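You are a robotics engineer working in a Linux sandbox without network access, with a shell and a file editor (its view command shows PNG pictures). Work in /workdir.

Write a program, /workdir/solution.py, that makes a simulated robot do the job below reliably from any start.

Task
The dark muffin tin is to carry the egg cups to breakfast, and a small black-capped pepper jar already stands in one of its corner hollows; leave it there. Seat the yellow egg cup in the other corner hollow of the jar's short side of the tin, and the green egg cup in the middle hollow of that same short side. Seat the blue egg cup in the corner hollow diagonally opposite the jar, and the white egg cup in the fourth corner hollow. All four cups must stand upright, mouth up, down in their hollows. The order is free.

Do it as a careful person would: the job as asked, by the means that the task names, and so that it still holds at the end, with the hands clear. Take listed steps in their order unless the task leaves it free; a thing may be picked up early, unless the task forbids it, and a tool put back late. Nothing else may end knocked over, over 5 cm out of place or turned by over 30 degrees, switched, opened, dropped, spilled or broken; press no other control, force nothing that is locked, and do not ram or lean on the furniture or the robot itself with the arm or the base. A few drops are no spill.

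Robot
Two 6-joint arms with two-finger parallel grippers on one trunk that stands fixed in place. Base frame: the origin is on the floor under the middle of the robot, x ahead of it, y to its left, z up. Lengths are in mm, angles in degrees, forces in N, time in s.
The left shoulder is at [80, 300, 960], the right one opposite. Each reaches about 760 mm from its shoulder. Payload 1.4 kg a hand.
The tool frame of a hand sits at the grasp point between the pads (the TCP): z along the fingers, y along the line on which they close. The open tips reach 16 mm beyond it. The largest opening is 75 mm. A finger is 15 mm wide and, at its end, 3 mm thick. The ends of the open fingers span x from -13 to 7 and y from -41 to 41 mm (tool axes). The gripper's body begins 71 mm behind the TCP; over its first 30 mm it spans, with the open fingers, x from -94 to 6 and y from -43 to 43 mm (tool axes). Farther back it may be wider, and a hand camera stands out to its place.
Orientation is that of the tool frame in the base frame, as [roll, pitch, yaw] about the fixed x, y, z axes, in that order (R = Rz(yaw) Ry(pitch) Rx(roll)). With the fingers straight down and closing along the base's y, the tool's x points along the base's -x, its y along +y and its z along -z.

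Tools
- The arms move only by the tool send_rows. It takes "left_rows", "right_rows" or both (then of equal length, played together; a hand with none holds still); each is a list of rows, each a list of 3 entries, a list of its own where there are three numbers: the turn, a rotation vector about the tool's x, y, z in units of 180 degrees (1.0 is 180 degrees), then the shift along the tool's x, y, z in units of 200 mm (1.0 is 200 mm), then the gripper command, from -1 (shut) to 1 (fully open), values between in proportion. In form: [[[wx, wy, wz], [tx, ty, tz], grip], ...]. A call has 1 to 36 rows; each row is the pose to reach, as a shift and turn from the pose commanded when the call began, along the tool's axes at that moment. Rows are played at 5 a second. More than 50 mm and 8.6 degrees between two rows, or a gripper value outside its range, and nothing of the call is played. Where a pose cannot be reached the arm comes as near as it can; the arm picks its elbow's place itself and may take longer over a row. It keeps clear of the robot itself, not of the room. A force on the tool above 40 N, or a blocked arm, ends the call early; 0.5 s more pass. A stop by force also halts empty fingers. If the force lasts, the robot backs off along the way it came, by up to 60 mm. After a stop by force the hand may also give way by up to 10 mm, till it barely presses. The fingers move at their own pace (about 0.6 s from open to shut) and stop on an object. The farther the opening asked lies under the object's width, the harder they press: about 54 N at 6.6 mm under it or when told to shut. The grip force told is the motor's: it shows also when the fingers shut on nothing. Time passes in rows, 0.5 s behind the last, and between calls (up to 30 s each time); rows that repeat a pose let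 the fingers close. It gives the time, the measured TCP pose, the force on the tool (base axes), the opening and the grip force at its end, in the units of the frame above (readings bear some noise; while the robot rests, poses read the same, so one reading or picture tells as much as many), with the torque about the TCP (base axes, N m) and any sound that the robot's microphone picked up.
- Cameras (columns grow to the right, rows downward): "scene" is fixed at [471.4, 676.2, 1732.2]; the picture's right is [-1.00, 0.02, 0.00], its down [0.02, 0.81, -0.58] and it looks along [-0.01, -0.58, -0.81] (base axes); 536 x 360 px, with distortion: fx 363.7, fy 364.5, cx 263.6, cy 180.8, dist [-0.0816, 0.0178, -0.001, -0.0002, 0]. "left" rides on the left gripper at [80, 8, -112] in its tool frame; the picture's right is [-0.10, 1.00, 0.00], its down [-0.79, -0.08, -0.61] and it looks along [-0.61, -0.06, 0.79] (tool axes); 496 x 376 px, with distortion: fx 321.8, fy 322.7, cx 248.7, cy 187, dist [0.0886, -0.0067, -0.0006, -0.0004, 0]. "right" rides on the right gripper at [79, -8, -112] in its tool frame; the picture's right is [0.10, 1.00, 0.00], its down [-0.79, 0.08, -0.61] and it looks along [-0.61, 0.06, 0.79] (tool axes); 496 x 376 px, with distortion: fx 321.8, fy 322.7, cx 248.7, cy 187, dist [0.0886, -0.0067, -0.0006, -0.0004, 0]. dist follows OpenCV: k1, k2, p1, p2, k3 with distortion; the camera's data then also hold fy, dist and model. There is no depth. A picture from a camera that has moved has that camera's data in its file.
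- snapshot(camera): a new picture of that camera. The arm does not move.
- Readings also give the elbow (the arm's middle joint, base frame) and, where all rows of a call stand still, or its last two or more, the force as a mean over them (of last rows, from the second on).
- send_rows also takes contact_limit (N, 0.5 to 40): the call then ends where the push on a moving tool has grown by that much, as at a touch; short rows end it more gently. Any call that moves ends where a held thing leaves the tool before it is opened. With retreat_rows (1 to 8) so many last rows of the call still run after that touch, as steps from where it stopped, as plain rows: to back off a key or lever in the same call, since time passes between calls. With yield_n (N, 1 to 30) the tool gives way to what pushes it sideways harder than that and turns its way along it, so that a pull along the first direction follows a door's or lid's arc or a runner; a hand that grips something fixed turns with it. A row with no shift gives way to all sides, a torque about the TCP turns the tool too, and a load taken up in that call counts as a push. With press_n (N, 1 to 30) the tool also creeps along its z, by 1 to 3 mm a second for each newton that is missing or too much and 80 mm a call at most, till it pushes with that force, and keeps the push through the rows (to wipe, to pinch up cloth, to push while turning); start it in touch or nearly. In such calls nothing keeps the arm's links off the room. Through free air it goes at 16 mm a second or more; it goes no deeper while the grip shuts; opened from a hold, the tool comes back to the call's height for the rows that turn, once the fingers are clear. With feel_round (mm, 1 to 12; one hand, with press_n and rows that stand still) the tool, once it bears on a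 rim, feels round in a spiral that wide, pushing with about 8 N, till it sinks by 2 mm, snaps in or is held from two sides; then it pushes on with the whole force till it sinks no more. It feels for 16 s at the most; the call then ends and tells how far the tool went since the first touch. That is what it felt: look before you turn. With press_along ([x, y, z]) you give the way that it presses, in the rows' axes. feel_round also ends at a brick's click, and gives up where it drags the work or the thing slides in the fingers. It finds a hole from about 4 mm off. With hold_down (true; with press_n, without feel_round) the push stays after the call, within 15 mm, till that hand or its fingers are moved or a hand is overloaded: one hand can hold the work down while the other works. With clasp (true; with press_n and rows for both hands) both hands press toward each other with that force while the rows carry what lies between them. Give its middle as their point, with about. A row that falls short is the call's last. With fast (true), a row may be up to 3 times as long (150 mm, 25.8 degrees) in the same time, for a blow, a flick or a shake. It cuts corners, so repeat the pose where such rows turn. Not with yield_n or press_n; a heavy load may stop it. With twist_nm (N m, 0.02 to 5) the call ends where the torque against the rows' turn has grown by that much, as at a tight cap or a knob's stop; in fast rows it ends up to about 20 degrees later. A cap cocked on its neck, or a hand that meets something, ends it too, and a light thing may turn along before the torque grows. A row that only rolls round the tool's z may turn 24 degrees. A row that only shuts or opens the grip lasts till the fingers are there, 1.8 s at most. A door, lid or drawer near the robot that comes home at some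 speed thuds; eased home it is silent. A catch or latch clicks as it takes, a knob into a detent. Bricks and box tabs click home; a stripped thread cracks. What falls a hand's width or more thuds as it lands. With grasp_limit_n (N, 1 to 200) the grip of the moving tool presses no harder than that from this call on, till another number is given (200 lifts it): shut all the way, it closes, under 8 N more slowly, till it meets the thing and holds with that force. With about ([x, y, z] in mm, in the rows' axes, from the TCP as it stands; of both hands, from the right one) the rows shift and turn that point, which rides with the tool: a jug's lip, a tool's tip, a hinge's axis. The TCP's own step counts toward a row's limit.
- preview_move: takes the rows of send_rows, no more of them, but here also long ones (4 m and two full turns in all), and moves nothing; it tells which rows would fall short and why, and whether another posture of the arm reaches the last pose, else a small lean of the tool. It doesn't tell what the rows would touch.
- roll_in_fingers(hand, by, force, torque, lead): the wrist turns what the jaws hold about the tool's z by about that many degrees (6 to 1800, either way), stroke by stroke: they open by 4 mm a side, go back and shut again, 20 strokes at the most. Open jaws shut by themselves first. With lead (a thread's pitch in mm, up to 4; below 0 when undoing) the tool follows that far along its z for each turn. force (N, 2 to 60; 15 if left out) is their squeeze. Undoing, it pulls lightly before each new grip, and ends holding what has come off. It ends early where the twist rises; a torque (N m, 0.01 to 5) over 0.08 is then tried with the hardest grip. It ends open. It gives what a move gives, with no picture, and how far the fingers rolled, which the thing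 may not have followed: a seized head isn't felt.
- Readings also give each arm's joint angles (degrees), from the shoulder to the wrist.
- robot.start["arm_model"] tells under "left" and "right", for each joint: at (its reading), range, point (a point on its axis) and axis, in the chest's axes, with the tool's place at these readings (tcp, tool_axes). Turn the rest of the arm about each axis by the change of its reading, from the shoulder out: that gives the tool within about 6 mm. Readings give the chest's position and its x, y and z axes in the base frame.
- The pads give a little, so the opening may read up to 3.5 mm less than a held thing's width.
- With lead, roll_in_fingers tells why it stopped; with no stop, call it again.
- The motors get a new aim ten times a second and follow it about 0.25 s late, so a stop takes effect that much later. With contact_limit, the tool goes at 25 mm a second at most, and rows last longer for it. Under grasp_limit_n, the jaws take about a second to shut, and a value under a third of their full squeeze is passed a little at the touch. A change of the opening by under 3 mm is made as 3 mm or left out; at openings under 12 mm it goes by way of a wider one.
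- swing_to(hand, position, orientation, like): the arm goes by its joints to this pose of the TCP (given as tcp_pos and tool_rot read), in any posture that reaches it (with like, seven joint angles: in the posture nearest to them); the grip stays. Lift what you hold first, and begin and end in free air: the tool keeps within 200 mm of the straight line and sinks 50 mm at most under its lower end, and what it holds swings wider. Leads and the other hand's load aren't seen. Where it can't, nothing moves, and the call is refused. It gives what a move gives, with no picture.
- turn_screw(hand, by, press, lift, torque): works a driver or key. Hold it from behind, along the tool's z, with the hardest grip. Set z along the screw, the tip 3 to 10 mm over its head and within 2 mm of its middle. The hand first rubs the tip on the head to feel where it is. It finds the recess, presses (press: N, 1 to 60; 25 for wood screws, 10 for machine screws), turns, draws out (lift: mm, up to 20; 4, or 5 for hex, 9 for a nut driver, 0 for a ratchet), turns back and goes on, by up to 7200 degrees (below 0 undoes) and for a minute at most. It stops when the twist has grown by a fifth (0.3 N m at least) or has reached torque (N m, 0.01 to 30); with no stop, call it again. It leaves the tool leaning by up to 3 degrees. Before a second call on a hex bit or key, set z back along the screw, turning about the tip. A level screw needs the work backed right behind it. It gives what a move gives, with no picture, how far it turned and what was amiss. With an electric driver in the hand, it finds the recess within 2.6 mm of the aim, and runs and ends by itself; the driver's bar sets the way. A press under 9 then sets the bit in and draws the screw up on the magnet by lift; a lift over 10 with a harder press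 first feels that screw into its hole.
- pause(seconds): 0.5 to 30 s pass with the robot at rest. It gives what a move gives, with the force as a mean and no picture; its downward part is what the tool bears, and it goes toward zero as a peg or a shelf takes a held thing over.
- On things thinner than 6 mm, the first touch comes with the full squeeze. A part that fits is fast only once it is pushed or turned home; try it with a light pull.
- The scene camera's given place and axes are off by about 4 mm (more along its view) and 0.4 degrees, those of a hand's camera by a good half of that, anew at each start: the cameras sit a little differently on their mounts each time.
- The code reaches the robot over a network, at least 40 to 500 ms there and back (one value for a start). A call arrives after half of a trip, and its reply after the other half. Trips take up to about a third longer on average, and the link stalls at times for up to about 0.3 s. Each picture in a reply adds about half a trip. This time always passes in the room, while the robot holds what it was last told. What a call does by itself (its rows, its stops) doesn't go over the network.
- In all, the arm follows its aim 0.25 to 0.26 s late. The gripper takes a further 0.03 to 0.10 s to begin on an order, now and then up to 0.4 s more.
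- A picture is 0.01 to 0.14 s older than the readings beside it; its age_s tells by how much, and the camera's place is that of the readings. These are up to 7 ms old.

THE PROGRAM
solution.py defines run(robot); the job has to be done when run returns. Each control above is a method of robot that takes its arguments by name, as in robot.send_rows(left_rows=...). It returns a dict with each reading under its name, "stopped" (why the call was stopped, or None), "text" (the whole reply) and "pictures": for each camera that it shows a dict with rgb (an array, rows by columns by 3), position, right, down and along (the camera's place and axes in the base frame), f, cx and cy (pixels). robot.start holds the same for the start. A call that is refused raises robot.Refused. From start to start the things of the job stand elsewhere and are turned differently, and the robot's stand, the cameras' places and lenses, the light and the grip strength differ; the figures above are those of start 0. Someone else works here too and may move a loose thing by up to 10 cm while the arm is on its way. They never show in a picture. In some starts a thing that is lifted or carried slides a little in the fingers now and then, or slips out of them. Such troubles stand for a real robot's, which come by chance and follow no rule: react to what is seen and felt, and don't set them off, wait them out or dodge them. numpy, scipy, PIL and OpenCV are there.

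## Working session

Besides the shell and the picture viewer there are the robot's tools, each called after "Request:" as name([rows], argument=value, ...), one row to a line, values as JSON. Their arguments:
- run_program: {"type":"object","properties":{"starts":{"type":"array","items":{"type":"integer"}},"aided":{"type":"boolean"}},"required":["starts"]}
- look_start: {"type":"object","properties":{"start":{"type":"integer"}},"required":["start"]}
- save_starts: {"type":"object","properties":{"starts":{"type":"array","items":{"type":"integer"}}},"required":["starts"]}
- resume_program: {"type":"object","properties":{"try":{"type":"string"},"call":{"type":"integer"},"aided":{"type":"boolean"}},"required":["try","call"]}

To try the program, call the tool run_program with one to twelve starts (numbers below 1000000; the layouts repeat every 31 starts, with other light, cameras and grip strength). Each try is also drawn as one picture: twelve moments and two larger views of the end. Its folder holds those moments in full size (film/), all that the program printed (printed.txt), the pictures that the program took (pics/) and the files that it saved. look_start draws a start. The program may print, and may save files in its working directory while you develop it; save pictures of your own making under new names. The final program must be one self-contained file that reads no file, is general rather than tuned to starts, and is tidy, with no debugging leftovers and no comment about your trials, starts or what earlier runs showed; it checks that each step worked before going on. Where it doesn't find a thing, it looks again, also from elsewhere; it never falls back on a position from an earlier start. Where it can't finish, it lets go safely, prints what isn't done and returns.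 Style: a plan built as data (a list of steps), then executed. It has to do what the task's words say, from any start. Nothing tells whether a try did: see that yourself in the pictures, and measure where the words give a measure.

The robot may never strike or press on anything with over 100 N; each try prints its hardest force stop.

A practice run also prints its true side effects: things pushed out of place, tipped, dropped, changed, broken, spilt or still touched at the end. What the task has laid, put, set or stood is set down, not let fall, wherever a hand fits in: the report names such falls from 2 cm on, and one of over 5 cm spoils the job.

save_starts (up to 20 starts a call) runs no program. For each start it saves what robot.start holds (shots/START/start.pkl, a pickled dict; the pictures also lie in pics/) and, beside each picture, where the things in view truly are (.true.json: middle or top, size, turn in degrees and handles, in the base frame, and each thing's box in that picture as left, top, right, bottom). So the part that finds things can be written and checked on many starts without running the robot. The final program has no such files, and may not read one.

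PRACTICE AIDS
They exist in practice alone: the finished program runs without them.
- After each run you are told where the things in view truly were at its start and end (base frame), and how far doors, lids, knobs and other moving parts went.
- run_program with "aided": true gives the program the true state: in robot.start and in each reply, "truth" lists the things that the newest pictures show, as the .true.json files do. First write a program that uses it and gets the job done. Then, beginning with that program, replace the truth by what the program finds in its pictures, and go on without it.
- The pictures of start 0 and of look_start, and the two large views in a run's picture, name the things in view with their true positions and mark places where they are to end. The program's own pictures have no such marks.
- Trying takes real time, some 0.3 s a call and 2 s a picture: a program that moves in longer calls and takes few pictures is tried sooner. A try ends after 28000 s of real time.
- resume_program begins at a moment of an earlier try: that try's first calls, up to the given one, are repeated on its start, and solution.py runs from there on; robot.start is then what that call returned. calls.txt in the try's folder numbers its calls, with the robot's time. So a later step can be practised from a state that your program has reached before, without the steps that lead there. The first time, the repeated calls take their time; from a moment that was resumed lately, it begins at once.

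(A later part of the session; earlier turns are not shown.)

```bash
        found = self._calibrate(view, "scene", view.pose, np.eye(4), tin_near=search_tin(view) if search else None)
        if search and not found:
            raise Trouble("the tin is not seen from above")
        return view

    def look(self, arm):
        """A corrected view of a hand's camera; if the tin has shifted, it is found again."""
        view = self._picture(arm.side)
        arm.read = view.pose @ inv(arm.given_mount)
        view.mask_hand(arm.mount, arm.opening)
        view.tool = arm.tool
        load = [apply(arm.tool @ arm.held, CUP)] if arm.load else []

        def matches(tin_near=None):
            return self._calibrate(view, arm.side, arm.read, arm.mount, load, tin_near)

        if not (matches() or matches(self.calibration.state[:3]) or matches(search_tin(self._picture("scene")))):
            raise Trouble("the tin is not where it was")
        view.tool = arm.tool
        return view

    def sight(self, colour, view):
        """Note where a view shows a cup: as it last was if so, else standing anywhere, else fallen."""
        finder = CupFinder(view, self.tin, colour)
        best = None
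        for guesses in (self._as_before, self._standing, self._fallen):
            sightings = [seen for seen in map(finder.refit, guesses(colour, finder)) if seen and seen.in_view > 0.3]
            best = max(filter(None, [best, *sightings]), key=self._credit, default=None)
            if best and self._credit(best) > SURE_SCORE:
                break
        self.seated.discard(colour)
        if not best or self._credit(best) < GOOD_SCORE:
            return False
        self.cups[colour] = best.pose
        if self.jar_corner is not None:
            miss = best.pose[:3, 3] - resting(self.seat(colour))[:3, 3]
            if norm(miss[:2]) < 12 and abs(miss[2]) < 6 and lean_of(best.pose) < 10:
                self.seated.add(colour)
        return True

    def _as_before(self, colour, _):
        return [self.cups[colour]] if colour in self.cups else []

    def _standing(self, _, finder):
        guesses = []
        for blob in finder.blobs():
            for surface in (COUNTER, TIN_FLOOR, TIN_TOP):
                place = finder.view.on_level(blob, surface + CUP_HALF)
                if self.over_tin(place) == (surface != COUNTER):
                    guesses.append(pose(place))
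        return guesses

    def _fallen(self, _, finder):
        return []

    def _credit(self, sighting):
        """A sighting counts for less the farther it is from the tin."""
        beyond = np.abs(apply(inv(self.tin), sighting.pose[:3, 3])[:2]) - TIN_HALF
        return sighting.score - 0.45 * ramp(norm(np.maximum(beyond, 0)), 170, 320)
E
python3 - <<'E'
s=open('/workdir/src/p1_see.py').read()
s=s.replace('"""Places on the counter where the colour makes a patch of a cup\'s size, the clearest first."""','"""The pixels where the colour makes a patch of a cup\'s size, the clearest first."""')
s=s.replace('''            if len(found) < count and all(norm(places[row, column] - other) > 35 for other in found):
                found.append(places[row, column])
        return found''','''            if len(found) < count and all(norm(places[row, column] - places[r, c]) > 35 for c, r in found):
                found.append((column, row))
        return found''')
s=s.replace("self.tool, self.opening, self.rims = None, FULL_OPENING, None","self.tool, self.opening = None, FULL_OPENING")
open('/workdir/src/p1_see.py','w').write(s)
s=open('/workdir/src/p3_arm.py').read()
s=s.replace('''    """The counter, the tin with its hollows, and upright posts (x, y, radius, top)."""

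    def __init__(self, tin, posts):
        self.into_tin, self.posts = inv(tin), np.reshape(posts, (-1, 4))
''','''    """The counter, the tin with its hollows, and an upright post round each other solid."""

    def __init__(self, tin, solids):
        self.into_tin = inv(tin)
        self.back = tin[0, 3] + np.abs(tin[0, :2]) @ TIN_HALF
        self.posts = []
        for points in solids:
            middle = (points[:, :2].min(0) + points[:, :2].max(0)) / 2
            self.posts.append((*middle, norm(points[:, :2] - middle, axis=1).max(), points[:, 2].max()))
''')
s=s.replace('''        frames = np.asarray(frames)
        points = np.einsum("nij,kj->nki", frames[:, :3, :3], spheres[:, :3]) + frames[:, None, :3, 3]
''','''        points = centres(frames, spheres)
''')
s=s.replace('''class Obstacles:''','''def centres(frames, spheres):
    return spheres[:, :3] @ np.swapaxes(frames[..., :3, :3], -1, -2) + frames[..., None, :3, 3]


class Obstacles:''')
open('/workdir/src/p3_arm.py','w').write(s)
E
cat > src/p5_plan.py <<'E'


# ---------------------------------------------------------------- choosing poses

RIM_IN_HAND = np.array([-4.0, 0.0, 2.0])
WIDE_OPENING, NARROW_OPENING = 62.0, 52.0
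STANDOFFS = (55.0, 22.0, 0.0)
CARRY_LEVEL = TIN_TOP + 10.0
SEAT_TILTS = np.arange(-16.0, 17.0, 4.0)
SPINS = np.array([pose(axes=turn((0, 0, angle))) for angle in range(0, 360, 5)])


def by_rim(pitch):
    """The pose in the tool of a cup whose rim is gripped with the fingers at an angle to its axis."""
    axes = hand_axes(0, pitch).T
    return pose(RIM_IN_HAND - axes[:, 2] * (CUP_HALF - 1), axes)


SEATING_HOLDS = np.array([by_rim(pitch) for pitch in range(18, 70, 3)])
OTHER_HOLDS = np.array([by_rim(pitch) for pitch in range(-110, 121, 10)]
                       + [pose((-5, 0, 9), turn((angle, 0, 0))) for angle in (-90, 90)])


def backed(tools, distance):
    return tools @ pose((0, 0, -distance))


def lifted(arm, tools, cup):
    """The tools raised till the cup clears the tin; at full stretch they also come inward."""
    outward = cup[:2, 3] - arm.reach.base
    inward = -unit(outward) * 18 * ramp(norm(outward), 630, 690)
    return shifted(tools, [*inward, max(CARRY_LEVEL - apply(cup, CUP)[:, 2].min(), 12.0)])


def crowding(gaps):
    return (np.maximum(12.0 - gaps, 0) ** 2).sum(-1) / 150 + np.maximum(4.0 - gaps.min(-1), 0)


def spin_costs(arm, cup, holds, obstacles, opening):
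    """For each hold and spin, how awkward it is to come to a cup so and to lift it."""
    tools = cup @ SPINS @ inv(holds)[:, None]
    runs = np.stack([lifted(arm, tools, cup), *(backed(tools, distance) for distance in STANDOFFS)], 2)
    slack = arm.reach.slack(arm.readings(runs.reshape(-1, 4, 4))).reshape(runs.shape[:3]).min(2)
    twist = np.abs(arm.reach.joints(tools.reshape(-1, 4, 4))[:, 4:]).sum(1).reshape(slack.shape)
    costs = np.where(slack > 2, np.maximum(22 - slack, 0) ** 2 / 80 + twist / 40, np.inf)
    chosen = costs < np.minimum(costs.min(1, keepdims=True) + 1.2, np.inf)
    spheres = arm.spheres(opening)
    gaps = obstacles.gaps(runs[chosen], spheres).min(1)
    reach_over = (centres(tools[chosen], spheres)[..., 0] + spheres[:, 3]).max(1)
    unknown = np.maximum(reach_over - max(obstacles.back, cup[0, 3] + CUP_RADIUS), 0) / 15
    costs[chosen] += np.where(gaps.min(1) > -0.5, crowding(gaps) + unknown, np.inf)
    costs[~chosen] = np.inf
    return costs


def seat_poses(arm, seat):
    """The poses in which a cup may be let go in its hollow, and what each one's lean costs."""
    sideways = turn((0, 0, arm.reach.heading(seat)))[:, 1]
    return [(resting(seat, turn(tilt * sideways)), tilt ** 2 / 20) for tilt in SEAT_TILTS]


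@dataclass
class Grip:
    """How an arm takes a cup: the tool's pose in the cup's frame and the opening to come with."""
    cost: float
    arm: Arm = None
    tool: np.ndarray = None
    opening: float = WIDE_OPENING


@dataclass
class Setting:
    """The pose in which a held cup is let go: in its hollow, or on the counter for a new grip."""
    cost: float
    cup: np.ndarray = None
    in_hollow: bool = False


def cheapest(options):
    return min(options, key=lambda option: option.cost)


class Planner:
    """Chooses grips and settings for one cup."""

    NEW_GRIP_COST = 8.0

    def __init__(self, room, colour):
        self.room, self.seat, self.obstacles = room, room.seat(colour), room.obstacles(without=colour)
        self.seating_costs = {arm: self._setting_costs(arm, SEATING_HOLDS, seat_poses(arm, self.seat))
                              + np.arange(len(SEATING_HOLDS)) / 5 for arm in room.arms}

    def _setting_costs(self, arm, holds, cups):
        return np.min([spin_costs(arm, cup, holds, self.obstacles, NARROW_OPENING).min(1) + extra
                       for cup, extra in cups], 0)

    def _grip(self, arm, cup, holds, later_costs):
        options = []
        for opening, extra in ((WIDE_OPENING, 0.0), (NARROW_OPENING, 2.5)):
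            costs = spin_costs(arm, cup, holds, self.obstacles, opening) + later_costs[:, None] + extra
            hold, spin = np.unravel_index(costs.argmin(), costs.shape)
            options.append(Grip(costs[hold, spin], arm, SPINS[spin] @ inv(holds[hold]), opening))
        return cheapest(options)

    def _direct_grip(self, cup):
        return cheapest(self._grip(arm, cup, SEATING_HOLDS, self.seating_costs[arm]) for arm in self.room.arms)

    @cached_property
    def stages(self):
        """Free places beside the tin's ends where a cup may stand or lie, and what it costs to go on from there."""
        tin, stages = self.room.tin, []
        for along, across in itertools.product((-310, -250, 250, 310), (-75, -25, 25, 75)):
            spot = apply(tin, [along, across, COUNTER - TIN_TOP])
            if spot[0] > tin[0, 3] + 35:
                continue
            heading = nearest_arm(self.room, spot, self.seat).reach.heading(spot)
            for lean in (0.0, -93.5, 93.5):
                cup = resting(spot, turn((0, 0, heading)) @ turn((lean, 0, 0)))
                cup[:2, 3] = spot[:2]
                if self.obstacles.gaps(shifted(cup, [0, 0, 20]), CUP_SPHERES).min() > 15:
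                    stages.append((cup, min(self._direct_grip(cup).cost, 100.0) + self.NEW_GRIP_COST))
        return stages

    def grip(self, cup):
        best = self._direct_grip(cup)
        if best.cost > 2 * self.NEW_GRIP_COST and self.stages:
            holds = np.vstack([SEATING_HOLDS, OTHER_HOLDS])
            staged = [self._grip(arm, cup, holds, self._setting_costs(arm, holds, self.stages))
                      for arm in self.room.arms]
            best = cheapest([best, *staged])
        if not np.isfinite(best.cost):
            raise Trouble("no hand can take the cup as it lies")
        return best

    def _setting(self, arm, cups, in_hollow):
        options = [Setting(np.inf)]
        for cup, extra in cups:
            costs = spin_costs(arm, cup, arm.held[None], self.obstacles, NARROW_OPENING)[0] + extra
            options.append(Setting(costs.min(), cup @ SPINS[costs.argmin()], in_hollow))
        return cheapest(options)

    def setting(self, arm, may_seat=True):
        best = self._setting(arm, seat_poses(arm, self.seat) if may_seat else [], True)
        if best.cost > 2 * self.NEW_GRIP_COST:
            best = cheapest([best, self._setting(arm, self.stages, False)])
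        if not np.isfinite(best.cost):
            raise Trouble("there is no way to set the cup down")
        return best


def nearest_arm(room, *places):
    return min(room.arms, key=lambda arm: max(norm(arm.reach.base - place[:2]) for place in places))


def viewpoint(arm, place):
    """A pose from which the hand's camera looks down at a place."""
    heading = arm.reach.heading(place)
    radius = np.clip(norm(place[:2] - arm.reach.base) - 150, 230, 500)
    position = np.r_[arm.reach.base, 1040.0] + turn((0, 0, heading))[:, 0] * radius
    tools = [pose(position, hand_axes(heading, pitch)) for pitch in range(18, 60, 3)]
    return tools[np.argmax(arm.reach.slack(arm.readings(tools)) > 15)]


def resting_pose(arm):
    return viewpoint(arm, np.r_[arm.reach.base, 0] + turn((0, 0, np.sign(arm.reach.base[1]) * 25))[:, 0])


def by_joints(arm, first, last):
    """Poses from first to last as the joints would go, all turning evenly."""
    joints = np.linspace(*arm.reach.joints(arm.readings([first, last])), 9)
    return [arm.reach.tool(angles) @ arm.calibration.error(arm.side) for angles in joints]


def best_route(arm, routes, obstacles, spheres):
    """Of several routes from the tool, the one with the most room for its length."""
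    best = (np.inf, None)
    for route in routes:
        path = path_through([arm.tool, *route], 10.0, 6.0)
        slack = arm.reach.slack(arm.readings(path))
        if slack.min() < min(5, slack[0], slack[-1]):
            continue
        gaps = obstacles.gaps(path, spheres)
        least = gaps.min(1)
        cost = crowding(gaps).sum() + 0.05 * len(path) + 0.1 * len(route)
        if least.min() >= min(2, least[0], least[-1]) and cost < best[0]:
            best = (cost, route)
    if best[1] is None:
        raise Trouble(f"the {arm.side} hand has no free way")
    return best[1]
E
cat > src/p6_job.py <<'E'


# ---------------------------------------------------------------- moving about

FAST, SLOW, GENTLE = 150.0, 80.0, 35.0
GRIP_FORCE = 25.0
HOLDING_OPENINGS = (34.0, 49.0)


def travel(room, arm, goal):
    """Take an empty hand to a pose, up and round what stands in the way."""
    def ways_out(tool):
        inward = np.r_[unit(arm.reach.base - tool[:2, 3]), 0]
        return [[]] + [[shifted(tool, back * inward + [0, 0, up])] for back, up in ((0, 25), (60, 50), (130, 65))]

    routes = []
    for out, back in itertools.product(ways_out(arm.tool), ways_out(goal)):
        routes += [out + back + [goal], by_joints(arm, *(out or [arm.tool]), *(back or [goal])) + [goal]]
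    arm.move(best_route(arm, routes, room.obstacles(), arm.spheres(arm.opening)), FAST)


def carry(room, arm, goal):
    """Take a held cup to a pose, low and round what stands in the way."""
    middle, steps = between(arm.tool, goal, 0.5), range(-120, 121, 30)
    routes = [[goal]] + [[shifted(middle, [x, y, z]), goal] for x in steps for y in steps for z in (0, 15)]
    routes += [by_joints(arm, shifted(arm.tool, [0, 0, z]), shifted(goal, [0, 0, z])) + [goal] for z in (0, 25, 55)]
    load = np.c_[apply(arm.held, CUP_SPHERES[:, :3]), CUP_SPHERES[:, 3]]
    arm.move(best_route(arm, routes, room.obstacles(), np.vstack([arm.spheres(arm.opening), load])), SLOW)


def back_off(arm):
    tool = arm.tool
    ways = [backed(tool, distance) for distance in (STANDOFFS[0], 40.0, 25.0)]
    arm.move([ways[np.argmax(arm.reach.slack(arm.readings(ways)) > 0)]], SLOW)


def park(room, arm):
    if not arm.load and norm(arm.tool[:3, 3] - resting_pose(arm)[:3, 3]) > 30:
        travel(room, arm, resting_pose(arm))


def look_at(room, arm, place):
    """Bring one hand over a place, the other out of its way, and look."""
    for other in room.arms:
        if other is not arm:
            park(room, other)
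    travel(room, arm, viewpoint(arm, place))
    if arm.opening < WIDE_OPENING - 3:
        arm.set_opening(WIDE_OPENING)
    return room.look(arm)


# ---------------------------------------------------------------- handling a cup

def places_to_search(room, colour):
    if colour in room.cups:
        yield room.cups[colour][:3, 3]
    withdraw(room)
    if room.sight(colour, room.look_over()):
        yield room.cups[colour][:3, 3]
    yield from apply(room.tin, [[along, 0, 0] for along in (-380, -240, -80, 80, 240, 380)])


def locate(room, colour):
    """Find a cup with a hand's camera; gives that hand's arm."""
    for place in places_to_search(room, colour):
        arm = nearest_arm(room, place, room.seat(colour))
        for _ in range(2):
            if not room.sight(colour, look_at(room, arm, place)):
                break
            if norm(room.cups[colour][:2, 3] - place[:2]) < 60:
                return arm
            place = room.cups[colour][:3, 3]
        room.cups.pop(colour, None)
    raise Trouble(f"the {colour} cup is not found")


def approach(room, colour, grip):
    """Bring open fingers round a cup, looking at it on the way."""
    arm = grip.arm
    if abs(arm.opening - grip.opening) > 3:
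        arm.set_opening(grip.opening)
    for distance in STANDOFFS:
        expected = room.cups[colour]
        goal = backed(expected @ grip.tool, distance)
        if distance == STANDOFFS[0]:
            travel(room, arm, goal)
        else:
            arm.move([goal], SLOW)
        arm.settle(goal, 3.0 + distance / 10)
        if not room.sight(colour, room.look(arm)):
            raise Trouble(f"the {colour} cup is out of sight")
        change = inv(expected) @ room.cups[colour]
        if norm(change[:3, 3]) > 12 or lean_of(change) > 15:
            raise Trouble(f"the {colour} cup is not as it was")
    arm.settle(room.cups[colour] @ grip.tool, 2.5)


def is_holding(arm):
    return HOLDING_OPENINGS[0] < arm.opening < HOLDING_OPENINGS[1]


def check_load(room, arm):
    """Make sure that the hand still has its cup, and measure how it sits there."""
    if not is_holding(arm):
        raise Trouble(f"the {arm.load} cup is not in the fingers")
    finder = CupFinder(room.look(arm), room.tin, arm.load)
    seen = finder.fit(arm.tool @ arm.held, (4, 4, 4), 8.0)
    if seen and seen.score > GOOD_SCORE:
        arm.held = inv(arm.tool) @ seen.pose


def pick_up(room, colour, grip):
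    arm = grip.arm
    approach(room, colour, grip)
    cup = room.cups.pop(colour)
    arm.load, arm.held = colour, inv(arm.tool) @ cup
    arm.set_opening(0.0, grasp_limit_n=GRIP_FORCE)
    if not is_holding(arm):
        raise Trouble(f"the fingers missed the {colour} cup")
    goal = lifted(arm, arm.tool, cup)
    arm.move([goal], SLOW)
    arm.settle(goal, 5.0)


def set_down(room, arm, may_seat=True):
    """Carry the held cup to its hollow, or else to a free place, lower it till it stands and let go."""
    colour = arm.load
    check_load(room, arm)
    setting = Planner(room, colour).setting(arm, may_seat)

    def cup_goal():
        return resting(room.seat(colour), setting.cup[:3, :3]) if setting.in_hollow else setting.cup

    def tool_goal(height):
        return shifted(cup_goal(), [0, 0, height]) @ inv(arm.held)

    carry(room, arm, lifted(arm, tool_goal(0.0), cup_goal()))
    check_load(room, arm)
    arm.settle(lifted(arm, tool_goal(0.0), cup_goal()), 4.0)
    for height in (15.0, -1.0):
        arm.move([tool_goal(height)], GENTLE)
        check_load(room, arm)
    arm.settle(tool_goal(-1.0), 4.5)
    room.cups[colour] = arm.tool @ arm.held
    arm.set_opening(NARROW_OPENING)
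    arm.load = None
    back_off(arm)


# ---------------------------------------------------------------- the steps

def raise_hands(room):
    for arm in room.arms:
        fit = fit_mount(View(room.robot.start["pictures"][arm.side]), arm.given_mount)
        if fit and fit.support > 0.55:
            arm.mount = shifted(arm.given_mount, fit.values)
        rest = resting_pose(arm)
        arm.move([shifted(arm.tool, [0, 0, max(JAR_TOP - arm.tool[2, 3], 0.0)]), rest], FAST)
        arm.settle(rest, 15.0)


def find_tin_and_jar(room):
    overview = room.look_over(search=True)
    votes = jar_evidence(overview, room.tin)
    for corner in apply(room.tin, CORNERS[np.argsort(-votes)]):
        votes += jar_evidence(look_at(room, nearest_arm(room, corner), corner), room.tin)
        if votes.max() > max(1.2, np.sort(votes)[-2] + 1.0):
            room.jar_corner = CORNERS[votes.argmax()]
            for colour in SEATS:
                room.sight(colour, overview)
            return
    raise Trouble("the jar is not seen in any corner")


def seat_cup(room, colour):
    for _ in range(4):
        arm = next((arm for arm in room.arms if arm.load == colour), None)
        if arm is None:
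            if colour in room.seated:
                return
            looker = locate(room, colour)
            if colour in room.seated:
                return
            grip = Planner(room, colour).grip(room.cups[colour])
            arm = grip.arm
            if arm is not looker:
                room.sight(colour, look_at(room, arm, room.cups[colour][:3, 3]))
                grip = Planner(room, colour).grip(room.cups[colour])
                arm = grip.arm
            pick_up(room, colour, grip)
        set_down(room, arm)
        room.sight(colour, room.look(arm))
    if colour not in room.seated:
        raise Trouble(f"the {colour} cup does not stand in its hollow")


def put_loads_down(room):
    for arm in room.arms:
        if arm.load:
            set_down(room, arm, may_seat=False)


def check_cups(room):
    for pair in (("white", "blue"), ("yellow", "green")):
        place = np.mean([room.seat(colour) for colour in pair], 0)
        view = look_at(room, nearest_arm(room, place), place)
        for colour in pair:
            room.sight(colour, view)


def withdraw(room):
    for arm in room.arms:
        park(room, arm)


def recover(room):
    """After trouble: note a lost cup, and get low hands up and out of the way."""
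    for arm in room.arms:
        if arm.load and not is_holding(arm):
            room.cups[arm.load] = resting(np.r_[(arm.tool @ arm.held)[:2, 3], COUNTER])
            arm.load = None
        if arm.load:
            arm.move([lifted(arm, arm.tool, arm.tool @ arm.held)], SLOW)
        elif arm.tool[2, 3] < JAR_TOP - 12:
            back_off(arm)


@dataclass
class Step:
    words: str
    action: object
    arguments: tuple = ()
    tries: int = 3
    needed_by_all: bool = False


def build_plan():
    seating = [Step(f"seat the {colour} cup", seat_cup, (colour,), tries=5) for colour in SEATS]
    free_hands = Step("put down what is still held", put_loads_down)
    one_round = [step for seat in seating for step in (seat, free_hands)]
    return [Step("raise the hands", raise_hands, needed_by_all=True),
            Step("find the tin and the jar", find_tin_and_jar, needed_by_all=True),
            *one_round,
            Step("check the cups", check_cups),
            *one_round,
            Step("withdraw the hands", withdraw)]


def carry_out(room, step):
    for attempt in range(step.tries):
        try:
            if attempt:
                recover(room)
            step.action(room, *step.arguments)
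            return True
        except Trouble as trouble:
            print(f"{step.words}: {trouble}")
    return False


def run(robot):
    room = Room(robot)
    for step in build_plan():
        if not carry_out(room, step):
            carry_out(room, Step("get clear", recover, tries=1))
            if step.needed_by_all:
                break
    undone = [colour for colour in SEATS if colour not in room.seated]
    print("Not done: the " + ", ".join(undone) + " cup is not seated." if undone else "All four cups are seated.")
E
rm src/p5_job.py; sed -i "s/'p4_room','p5_job'/'p4_room','p5_plan','p6_job'/" lib.py; sed -i 's/^from dataclasses import dataclass/from dataclasses import dataclass\nfrom functools import cached_property/' src/p0_head.py
python3 - <<'E'
s=open('/workdir/src/dev_footer.py').read()
import re
L=[l for l in s.split('\n') if not l.startswith(('_wrap(Room, "_calibrate"','_wrap(globals(), "choose_grip"','_wrap(CupFinder, "fit"','_wrap(globals(), "check_load"'))]
s='\n'.join(L)
s=s.replace("def _strip(o)",'''_wrap(Calibration, "match", lambda f, s, v, cam, *a: dbg("match", cam, f"sup {f.support:.2f} n {f.count} x2 {f.surprise:.0f}", "tin", f.values[:3], "err", f.values[3:]) if f else None)
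def _best(r, room, c, v):
    p = room.cups.get(c); dbg("  sight", c, r, *([p[:3, 3], f"lean {lean_of(p):.0f} score {_ST.get('score', {}).get(p.tobytes(), 0):.2f}", _true(p[:3, 3]), "seated" * (c in room.seated)] if r else []))
_wrap(Room, "sight", _best)
_wrap(CupFinder, "fit", lambda r, *a, **k: (_ST.setdefault("score", {}).update({r.pose.tobytes(): r.score}), _ST.update(last=r.score)) if r else None)
_wrap(Planner, "grip", lambda g, p, cup: dbg("GRIP", g.arm.side, f"cost {g.cost:.1f} pitch", _pitch(cup @ g.tool), "open", g.opening, "joints", g.arm.reach.joints([cup @ g.tool])[0]))
_wrap(Planner, "setting", lambda s, p, a, *r: dbg("SET", s.in_hollow, f"cost {s.cost:.1f} lean {lean_of(s.cup):.0f}", s.cup[:3, 3], "joints", a.reach.joints([s.cup @ inv(a.held)])[0]))
_wrap(globals(), "check_load", lambda v, room, a: dbg("  held", f"score {_ST['last']:.2f} rim", apply(a.held, [0, 0, 21]), "axis", np.degrees(np.arctan2(-a.held[0, 2], -a.held[2, 2])).round(1), np.degrees(np.arcsin(a.held[1, 2])).round(1), f"lean {lean_of(a.tool @ a.held):.0f} foot off seat", apply(a.tool @ a.held, [0, 0, -22]) - room.seat(a.load), _true((a.tool @ a.held)[:3, 3])))
def _mv(r, a, goals, sp): _LOG[-1][2]["goal"] = a.readings(goals)[-1]; _OUT[-1] += f" miss {a.tool[:3, 3] - goals[-1][:3, 3]}"
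_wrap(Arm, "move", _mv)
def _strip(o)''')
s=s.replace("jar=room.jar,","jar=room.jar_corner,")
s=s.replace('''if out.get("stopped") or "sound" in out.get("text", "").lower() or "hear" in out.get("text", "").lower(): dbg("TEXT", out.get("text", "")[:700])''','''[dbg("TEXT", l) for l in out.get("text", "").splitlines() if "sound" in l.lower() or "hear" in l.lower() or "short" in l.lower()]''')
open('/workdir/src/dev_footer.py','w').write(s)
E
cat > t_plan.py <<'E'
from lib import *
import sys
names=['white','green','yellow','blue']
def pit(t): return round(float(np.degrees(np.arccos(-t[2,2]))))
def mk(s):
    d=start(s); T=truth(s)
    class R: start=d; Refused=Exception
    room=Room(R); jar=[x['centre'] for x in T if x['name']=='pepper jar'][0]
    room.calibration.reset_tin([jar[0]-83,jar[1]-120,89.99]); room.jar_corner=CORNERS[norm(apply(room.tin,CORNERS)[:,:2]-jar[:2],axis=1).argmin()]
    room.cups={n:pose(x['centre']) for n,x in zip(names,[x for x in T if x['name']=='egg cup'])}
    return room
if __name__=='__main__':
  for s in [0,0,1,3,6,14,15,17,20,23,25,30]:
    room=mk(s)
    if s==0 and 'o' in globals(): room.cups['green']=pose([760,430,917])
    o=f'{s:2d}'; t0=time.time()
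    for c in SEATS:
        P=Planner(room,c)
        try: g=P.grip(room.cups[c])
        except Trouble as e: o+=f' {c} FAIL'; continue
        a=g.arm; tool=room.cups[c]@g.tool; a.held=inv(g.tool); st=P.setting(a); pl=st.cup@g.tool
        G=lambda t,w: P.obstacles.gaps(t,a.spheres(w))
        o+=f' | {c[0]} {a.side[0]} c{g.cost:4.1f} p{pit(tool)}/{pit(pl)} o{g.opening:.0f} r{a.reach.joints([tool])[0,5]:3.0f}/{a.reach.joints([pl])[0,5]:3.0f} g{G(tool,g.opening).min():3.0f}/{G(pl,52)[:22].min():2.0f},{G(pl,52)[22:].min():2.0f}'+('' if st.in_hollow else 'STAGE')
        room.cups[c]=resting(room.seat(c))
    print(o,f'{time.time()-t0:.1f}s')
E
python3 t_plan.py; ./build.sh
```

```text
 0 | y l c 1.0 p18/18 o62 r -1/ -0 g 28/ 5,83 | g l c 3.9 p51/51 o62 r  1/ -0 g  4/ 5,14 | w l c 3.5 p51/51 o62 r -1/ -2 g 19/ 5, 8 | b r c 3.2 p51/51 o62 r  1/ -1 g 14/ 5,40 1.6s
 0 | y l c 1.0 p18/18 o62 r -1/ -0 g 28/ 5,83 | g l c 9.3 p63/63 o62 r -0/ -0 g  4/ 5, 5 | w l c 3.5 p51/51 o62 r -1/ -2 g 19/ 5, 8 | b r c 3.2 p51/51 o62 r  1/ -1 g 14/ 5,40 1.6s
 1 | y l c 1.0 p18/18 o62 r -0/  2 g 24/ 5,83 | g l c 4.4 p39/39 o62 r-27/ -1 g  4/ 6,38 | w r c 2.4 p39/39 o62 r -2/ -1 g 27/ 6,37 | b r c 1.7 p30/30 o62 r -0/  0 g 24/ 5,77 2.2s
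 3 | y l c 1.2 p21/21 o62 r -1/  1 g 15/ 5,82 | g l c 2.6 p42/42 o62 r  2/  1 g 27/ 6,32 | w r c 2.6 p42/42 o62 r -1/ -1 g 14/ 6,30 | b r c 2.9 p48/48 o62 r -0/  0 g 18/ 5,48 2.0s
 6 | y l c 1.2 p21/21 o62 r -2/  1 g 28/ 5,82 | g l c 2.6 p42/42 o62 r -1/  2 g 23/ 6,31 | w r c 2.8 p45/45 o62 r  2/ -0 g 27/ 6,23 | b r c 2.8 p45/45 o62 r  1/ -1 g 27/ 6,56 1.9s
14 | y l c 1.1 p18/18 o62 r  2/ -0 g  9/ 5,83 | g l c 2.6 p42/42 o62 r -2/  2 g 27/ 6,32 | w r c 3.0 p48/48 o62 r  2/  0 g 18/ 5,15 | b r c 2.4 p39/39 o62 r  1/ -2 g 27/ 6,70 1.9s
15 | y l c 1.2 p21/21 o62 r -2/  1 g 27/ 5,82 | g l c 3.0 p48/48 o62 r -1/  1 g 11/ 5,18 | w r c 2.6 p42/42 o62 r  0/ -1 g 22/ 6,30 | b r c 1.4 p24/24 o62 r  0/  0 g 20/ 5,81 1.8s
17 | y l c 1.2 p21/21 o62 r -2/  1 g 28/ 5,82 | g l c 2.4 p39/39 o62 r -1/  2 g 18/ 6,39 | w r c 3.0 p45/45 o62 r  1/ -0 g  8/ 6,23 | b r c 2.9 p48/48 o62 r -0/ -1 g 13/ 5,48 1.8s
20 | y l c 1.0 p18/18 o62 r -1/ -0 g 28/ 5,83 | g l c 1.8 p30/30 o62 r  1/  2 g 27/ 5,59 | w r c 2.9 p48/48 o62 r -0/  0 g 27/ 5,14 | b r c 1.8 p30/30 o62 r  1/ -2 g 27/ 5,77 1.8s
23 | y l c 1.3 p24/24 o62 r -0/  1 g 25/ 5,81 | g l c 3.3 p42/42 o62 r  0/  2 g  5/ 6,31 | w r c 2.7 p45/45 o62 r -0/ -0 g 27/ 6,22 | b r c 2.7 p45/45 o62 r  1/ -1 g 24/ 6,55 1.8s
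25 | y l c 1.0 p18/18 o62 r -1/ -0 g 28/ 5,83 | g l c 2.0 p30/30 o62 r -2/  2 g 27/ 5,59 | w r c 3.0 p48/48 o62 r -2/  0 g 22/ 5,15 | b r c 2.5 p39/39 o62 r -1/ -2 g  9/ 6,70 1.8s
30 | y l c 1.0 p18/18 o62 r -0/  2 g 28/ 5,83 | g l c 2.0 p33/33 o62 r -2/ -1 g 27/ 6,54 | w r c 2.4 p39/39 o62 r  2/ -1 g 27/ 6,38 | b r c 1.0 p18/18 o62 r  1/  0 g 10/ 5,83 2.1s
1485 solution.py
```

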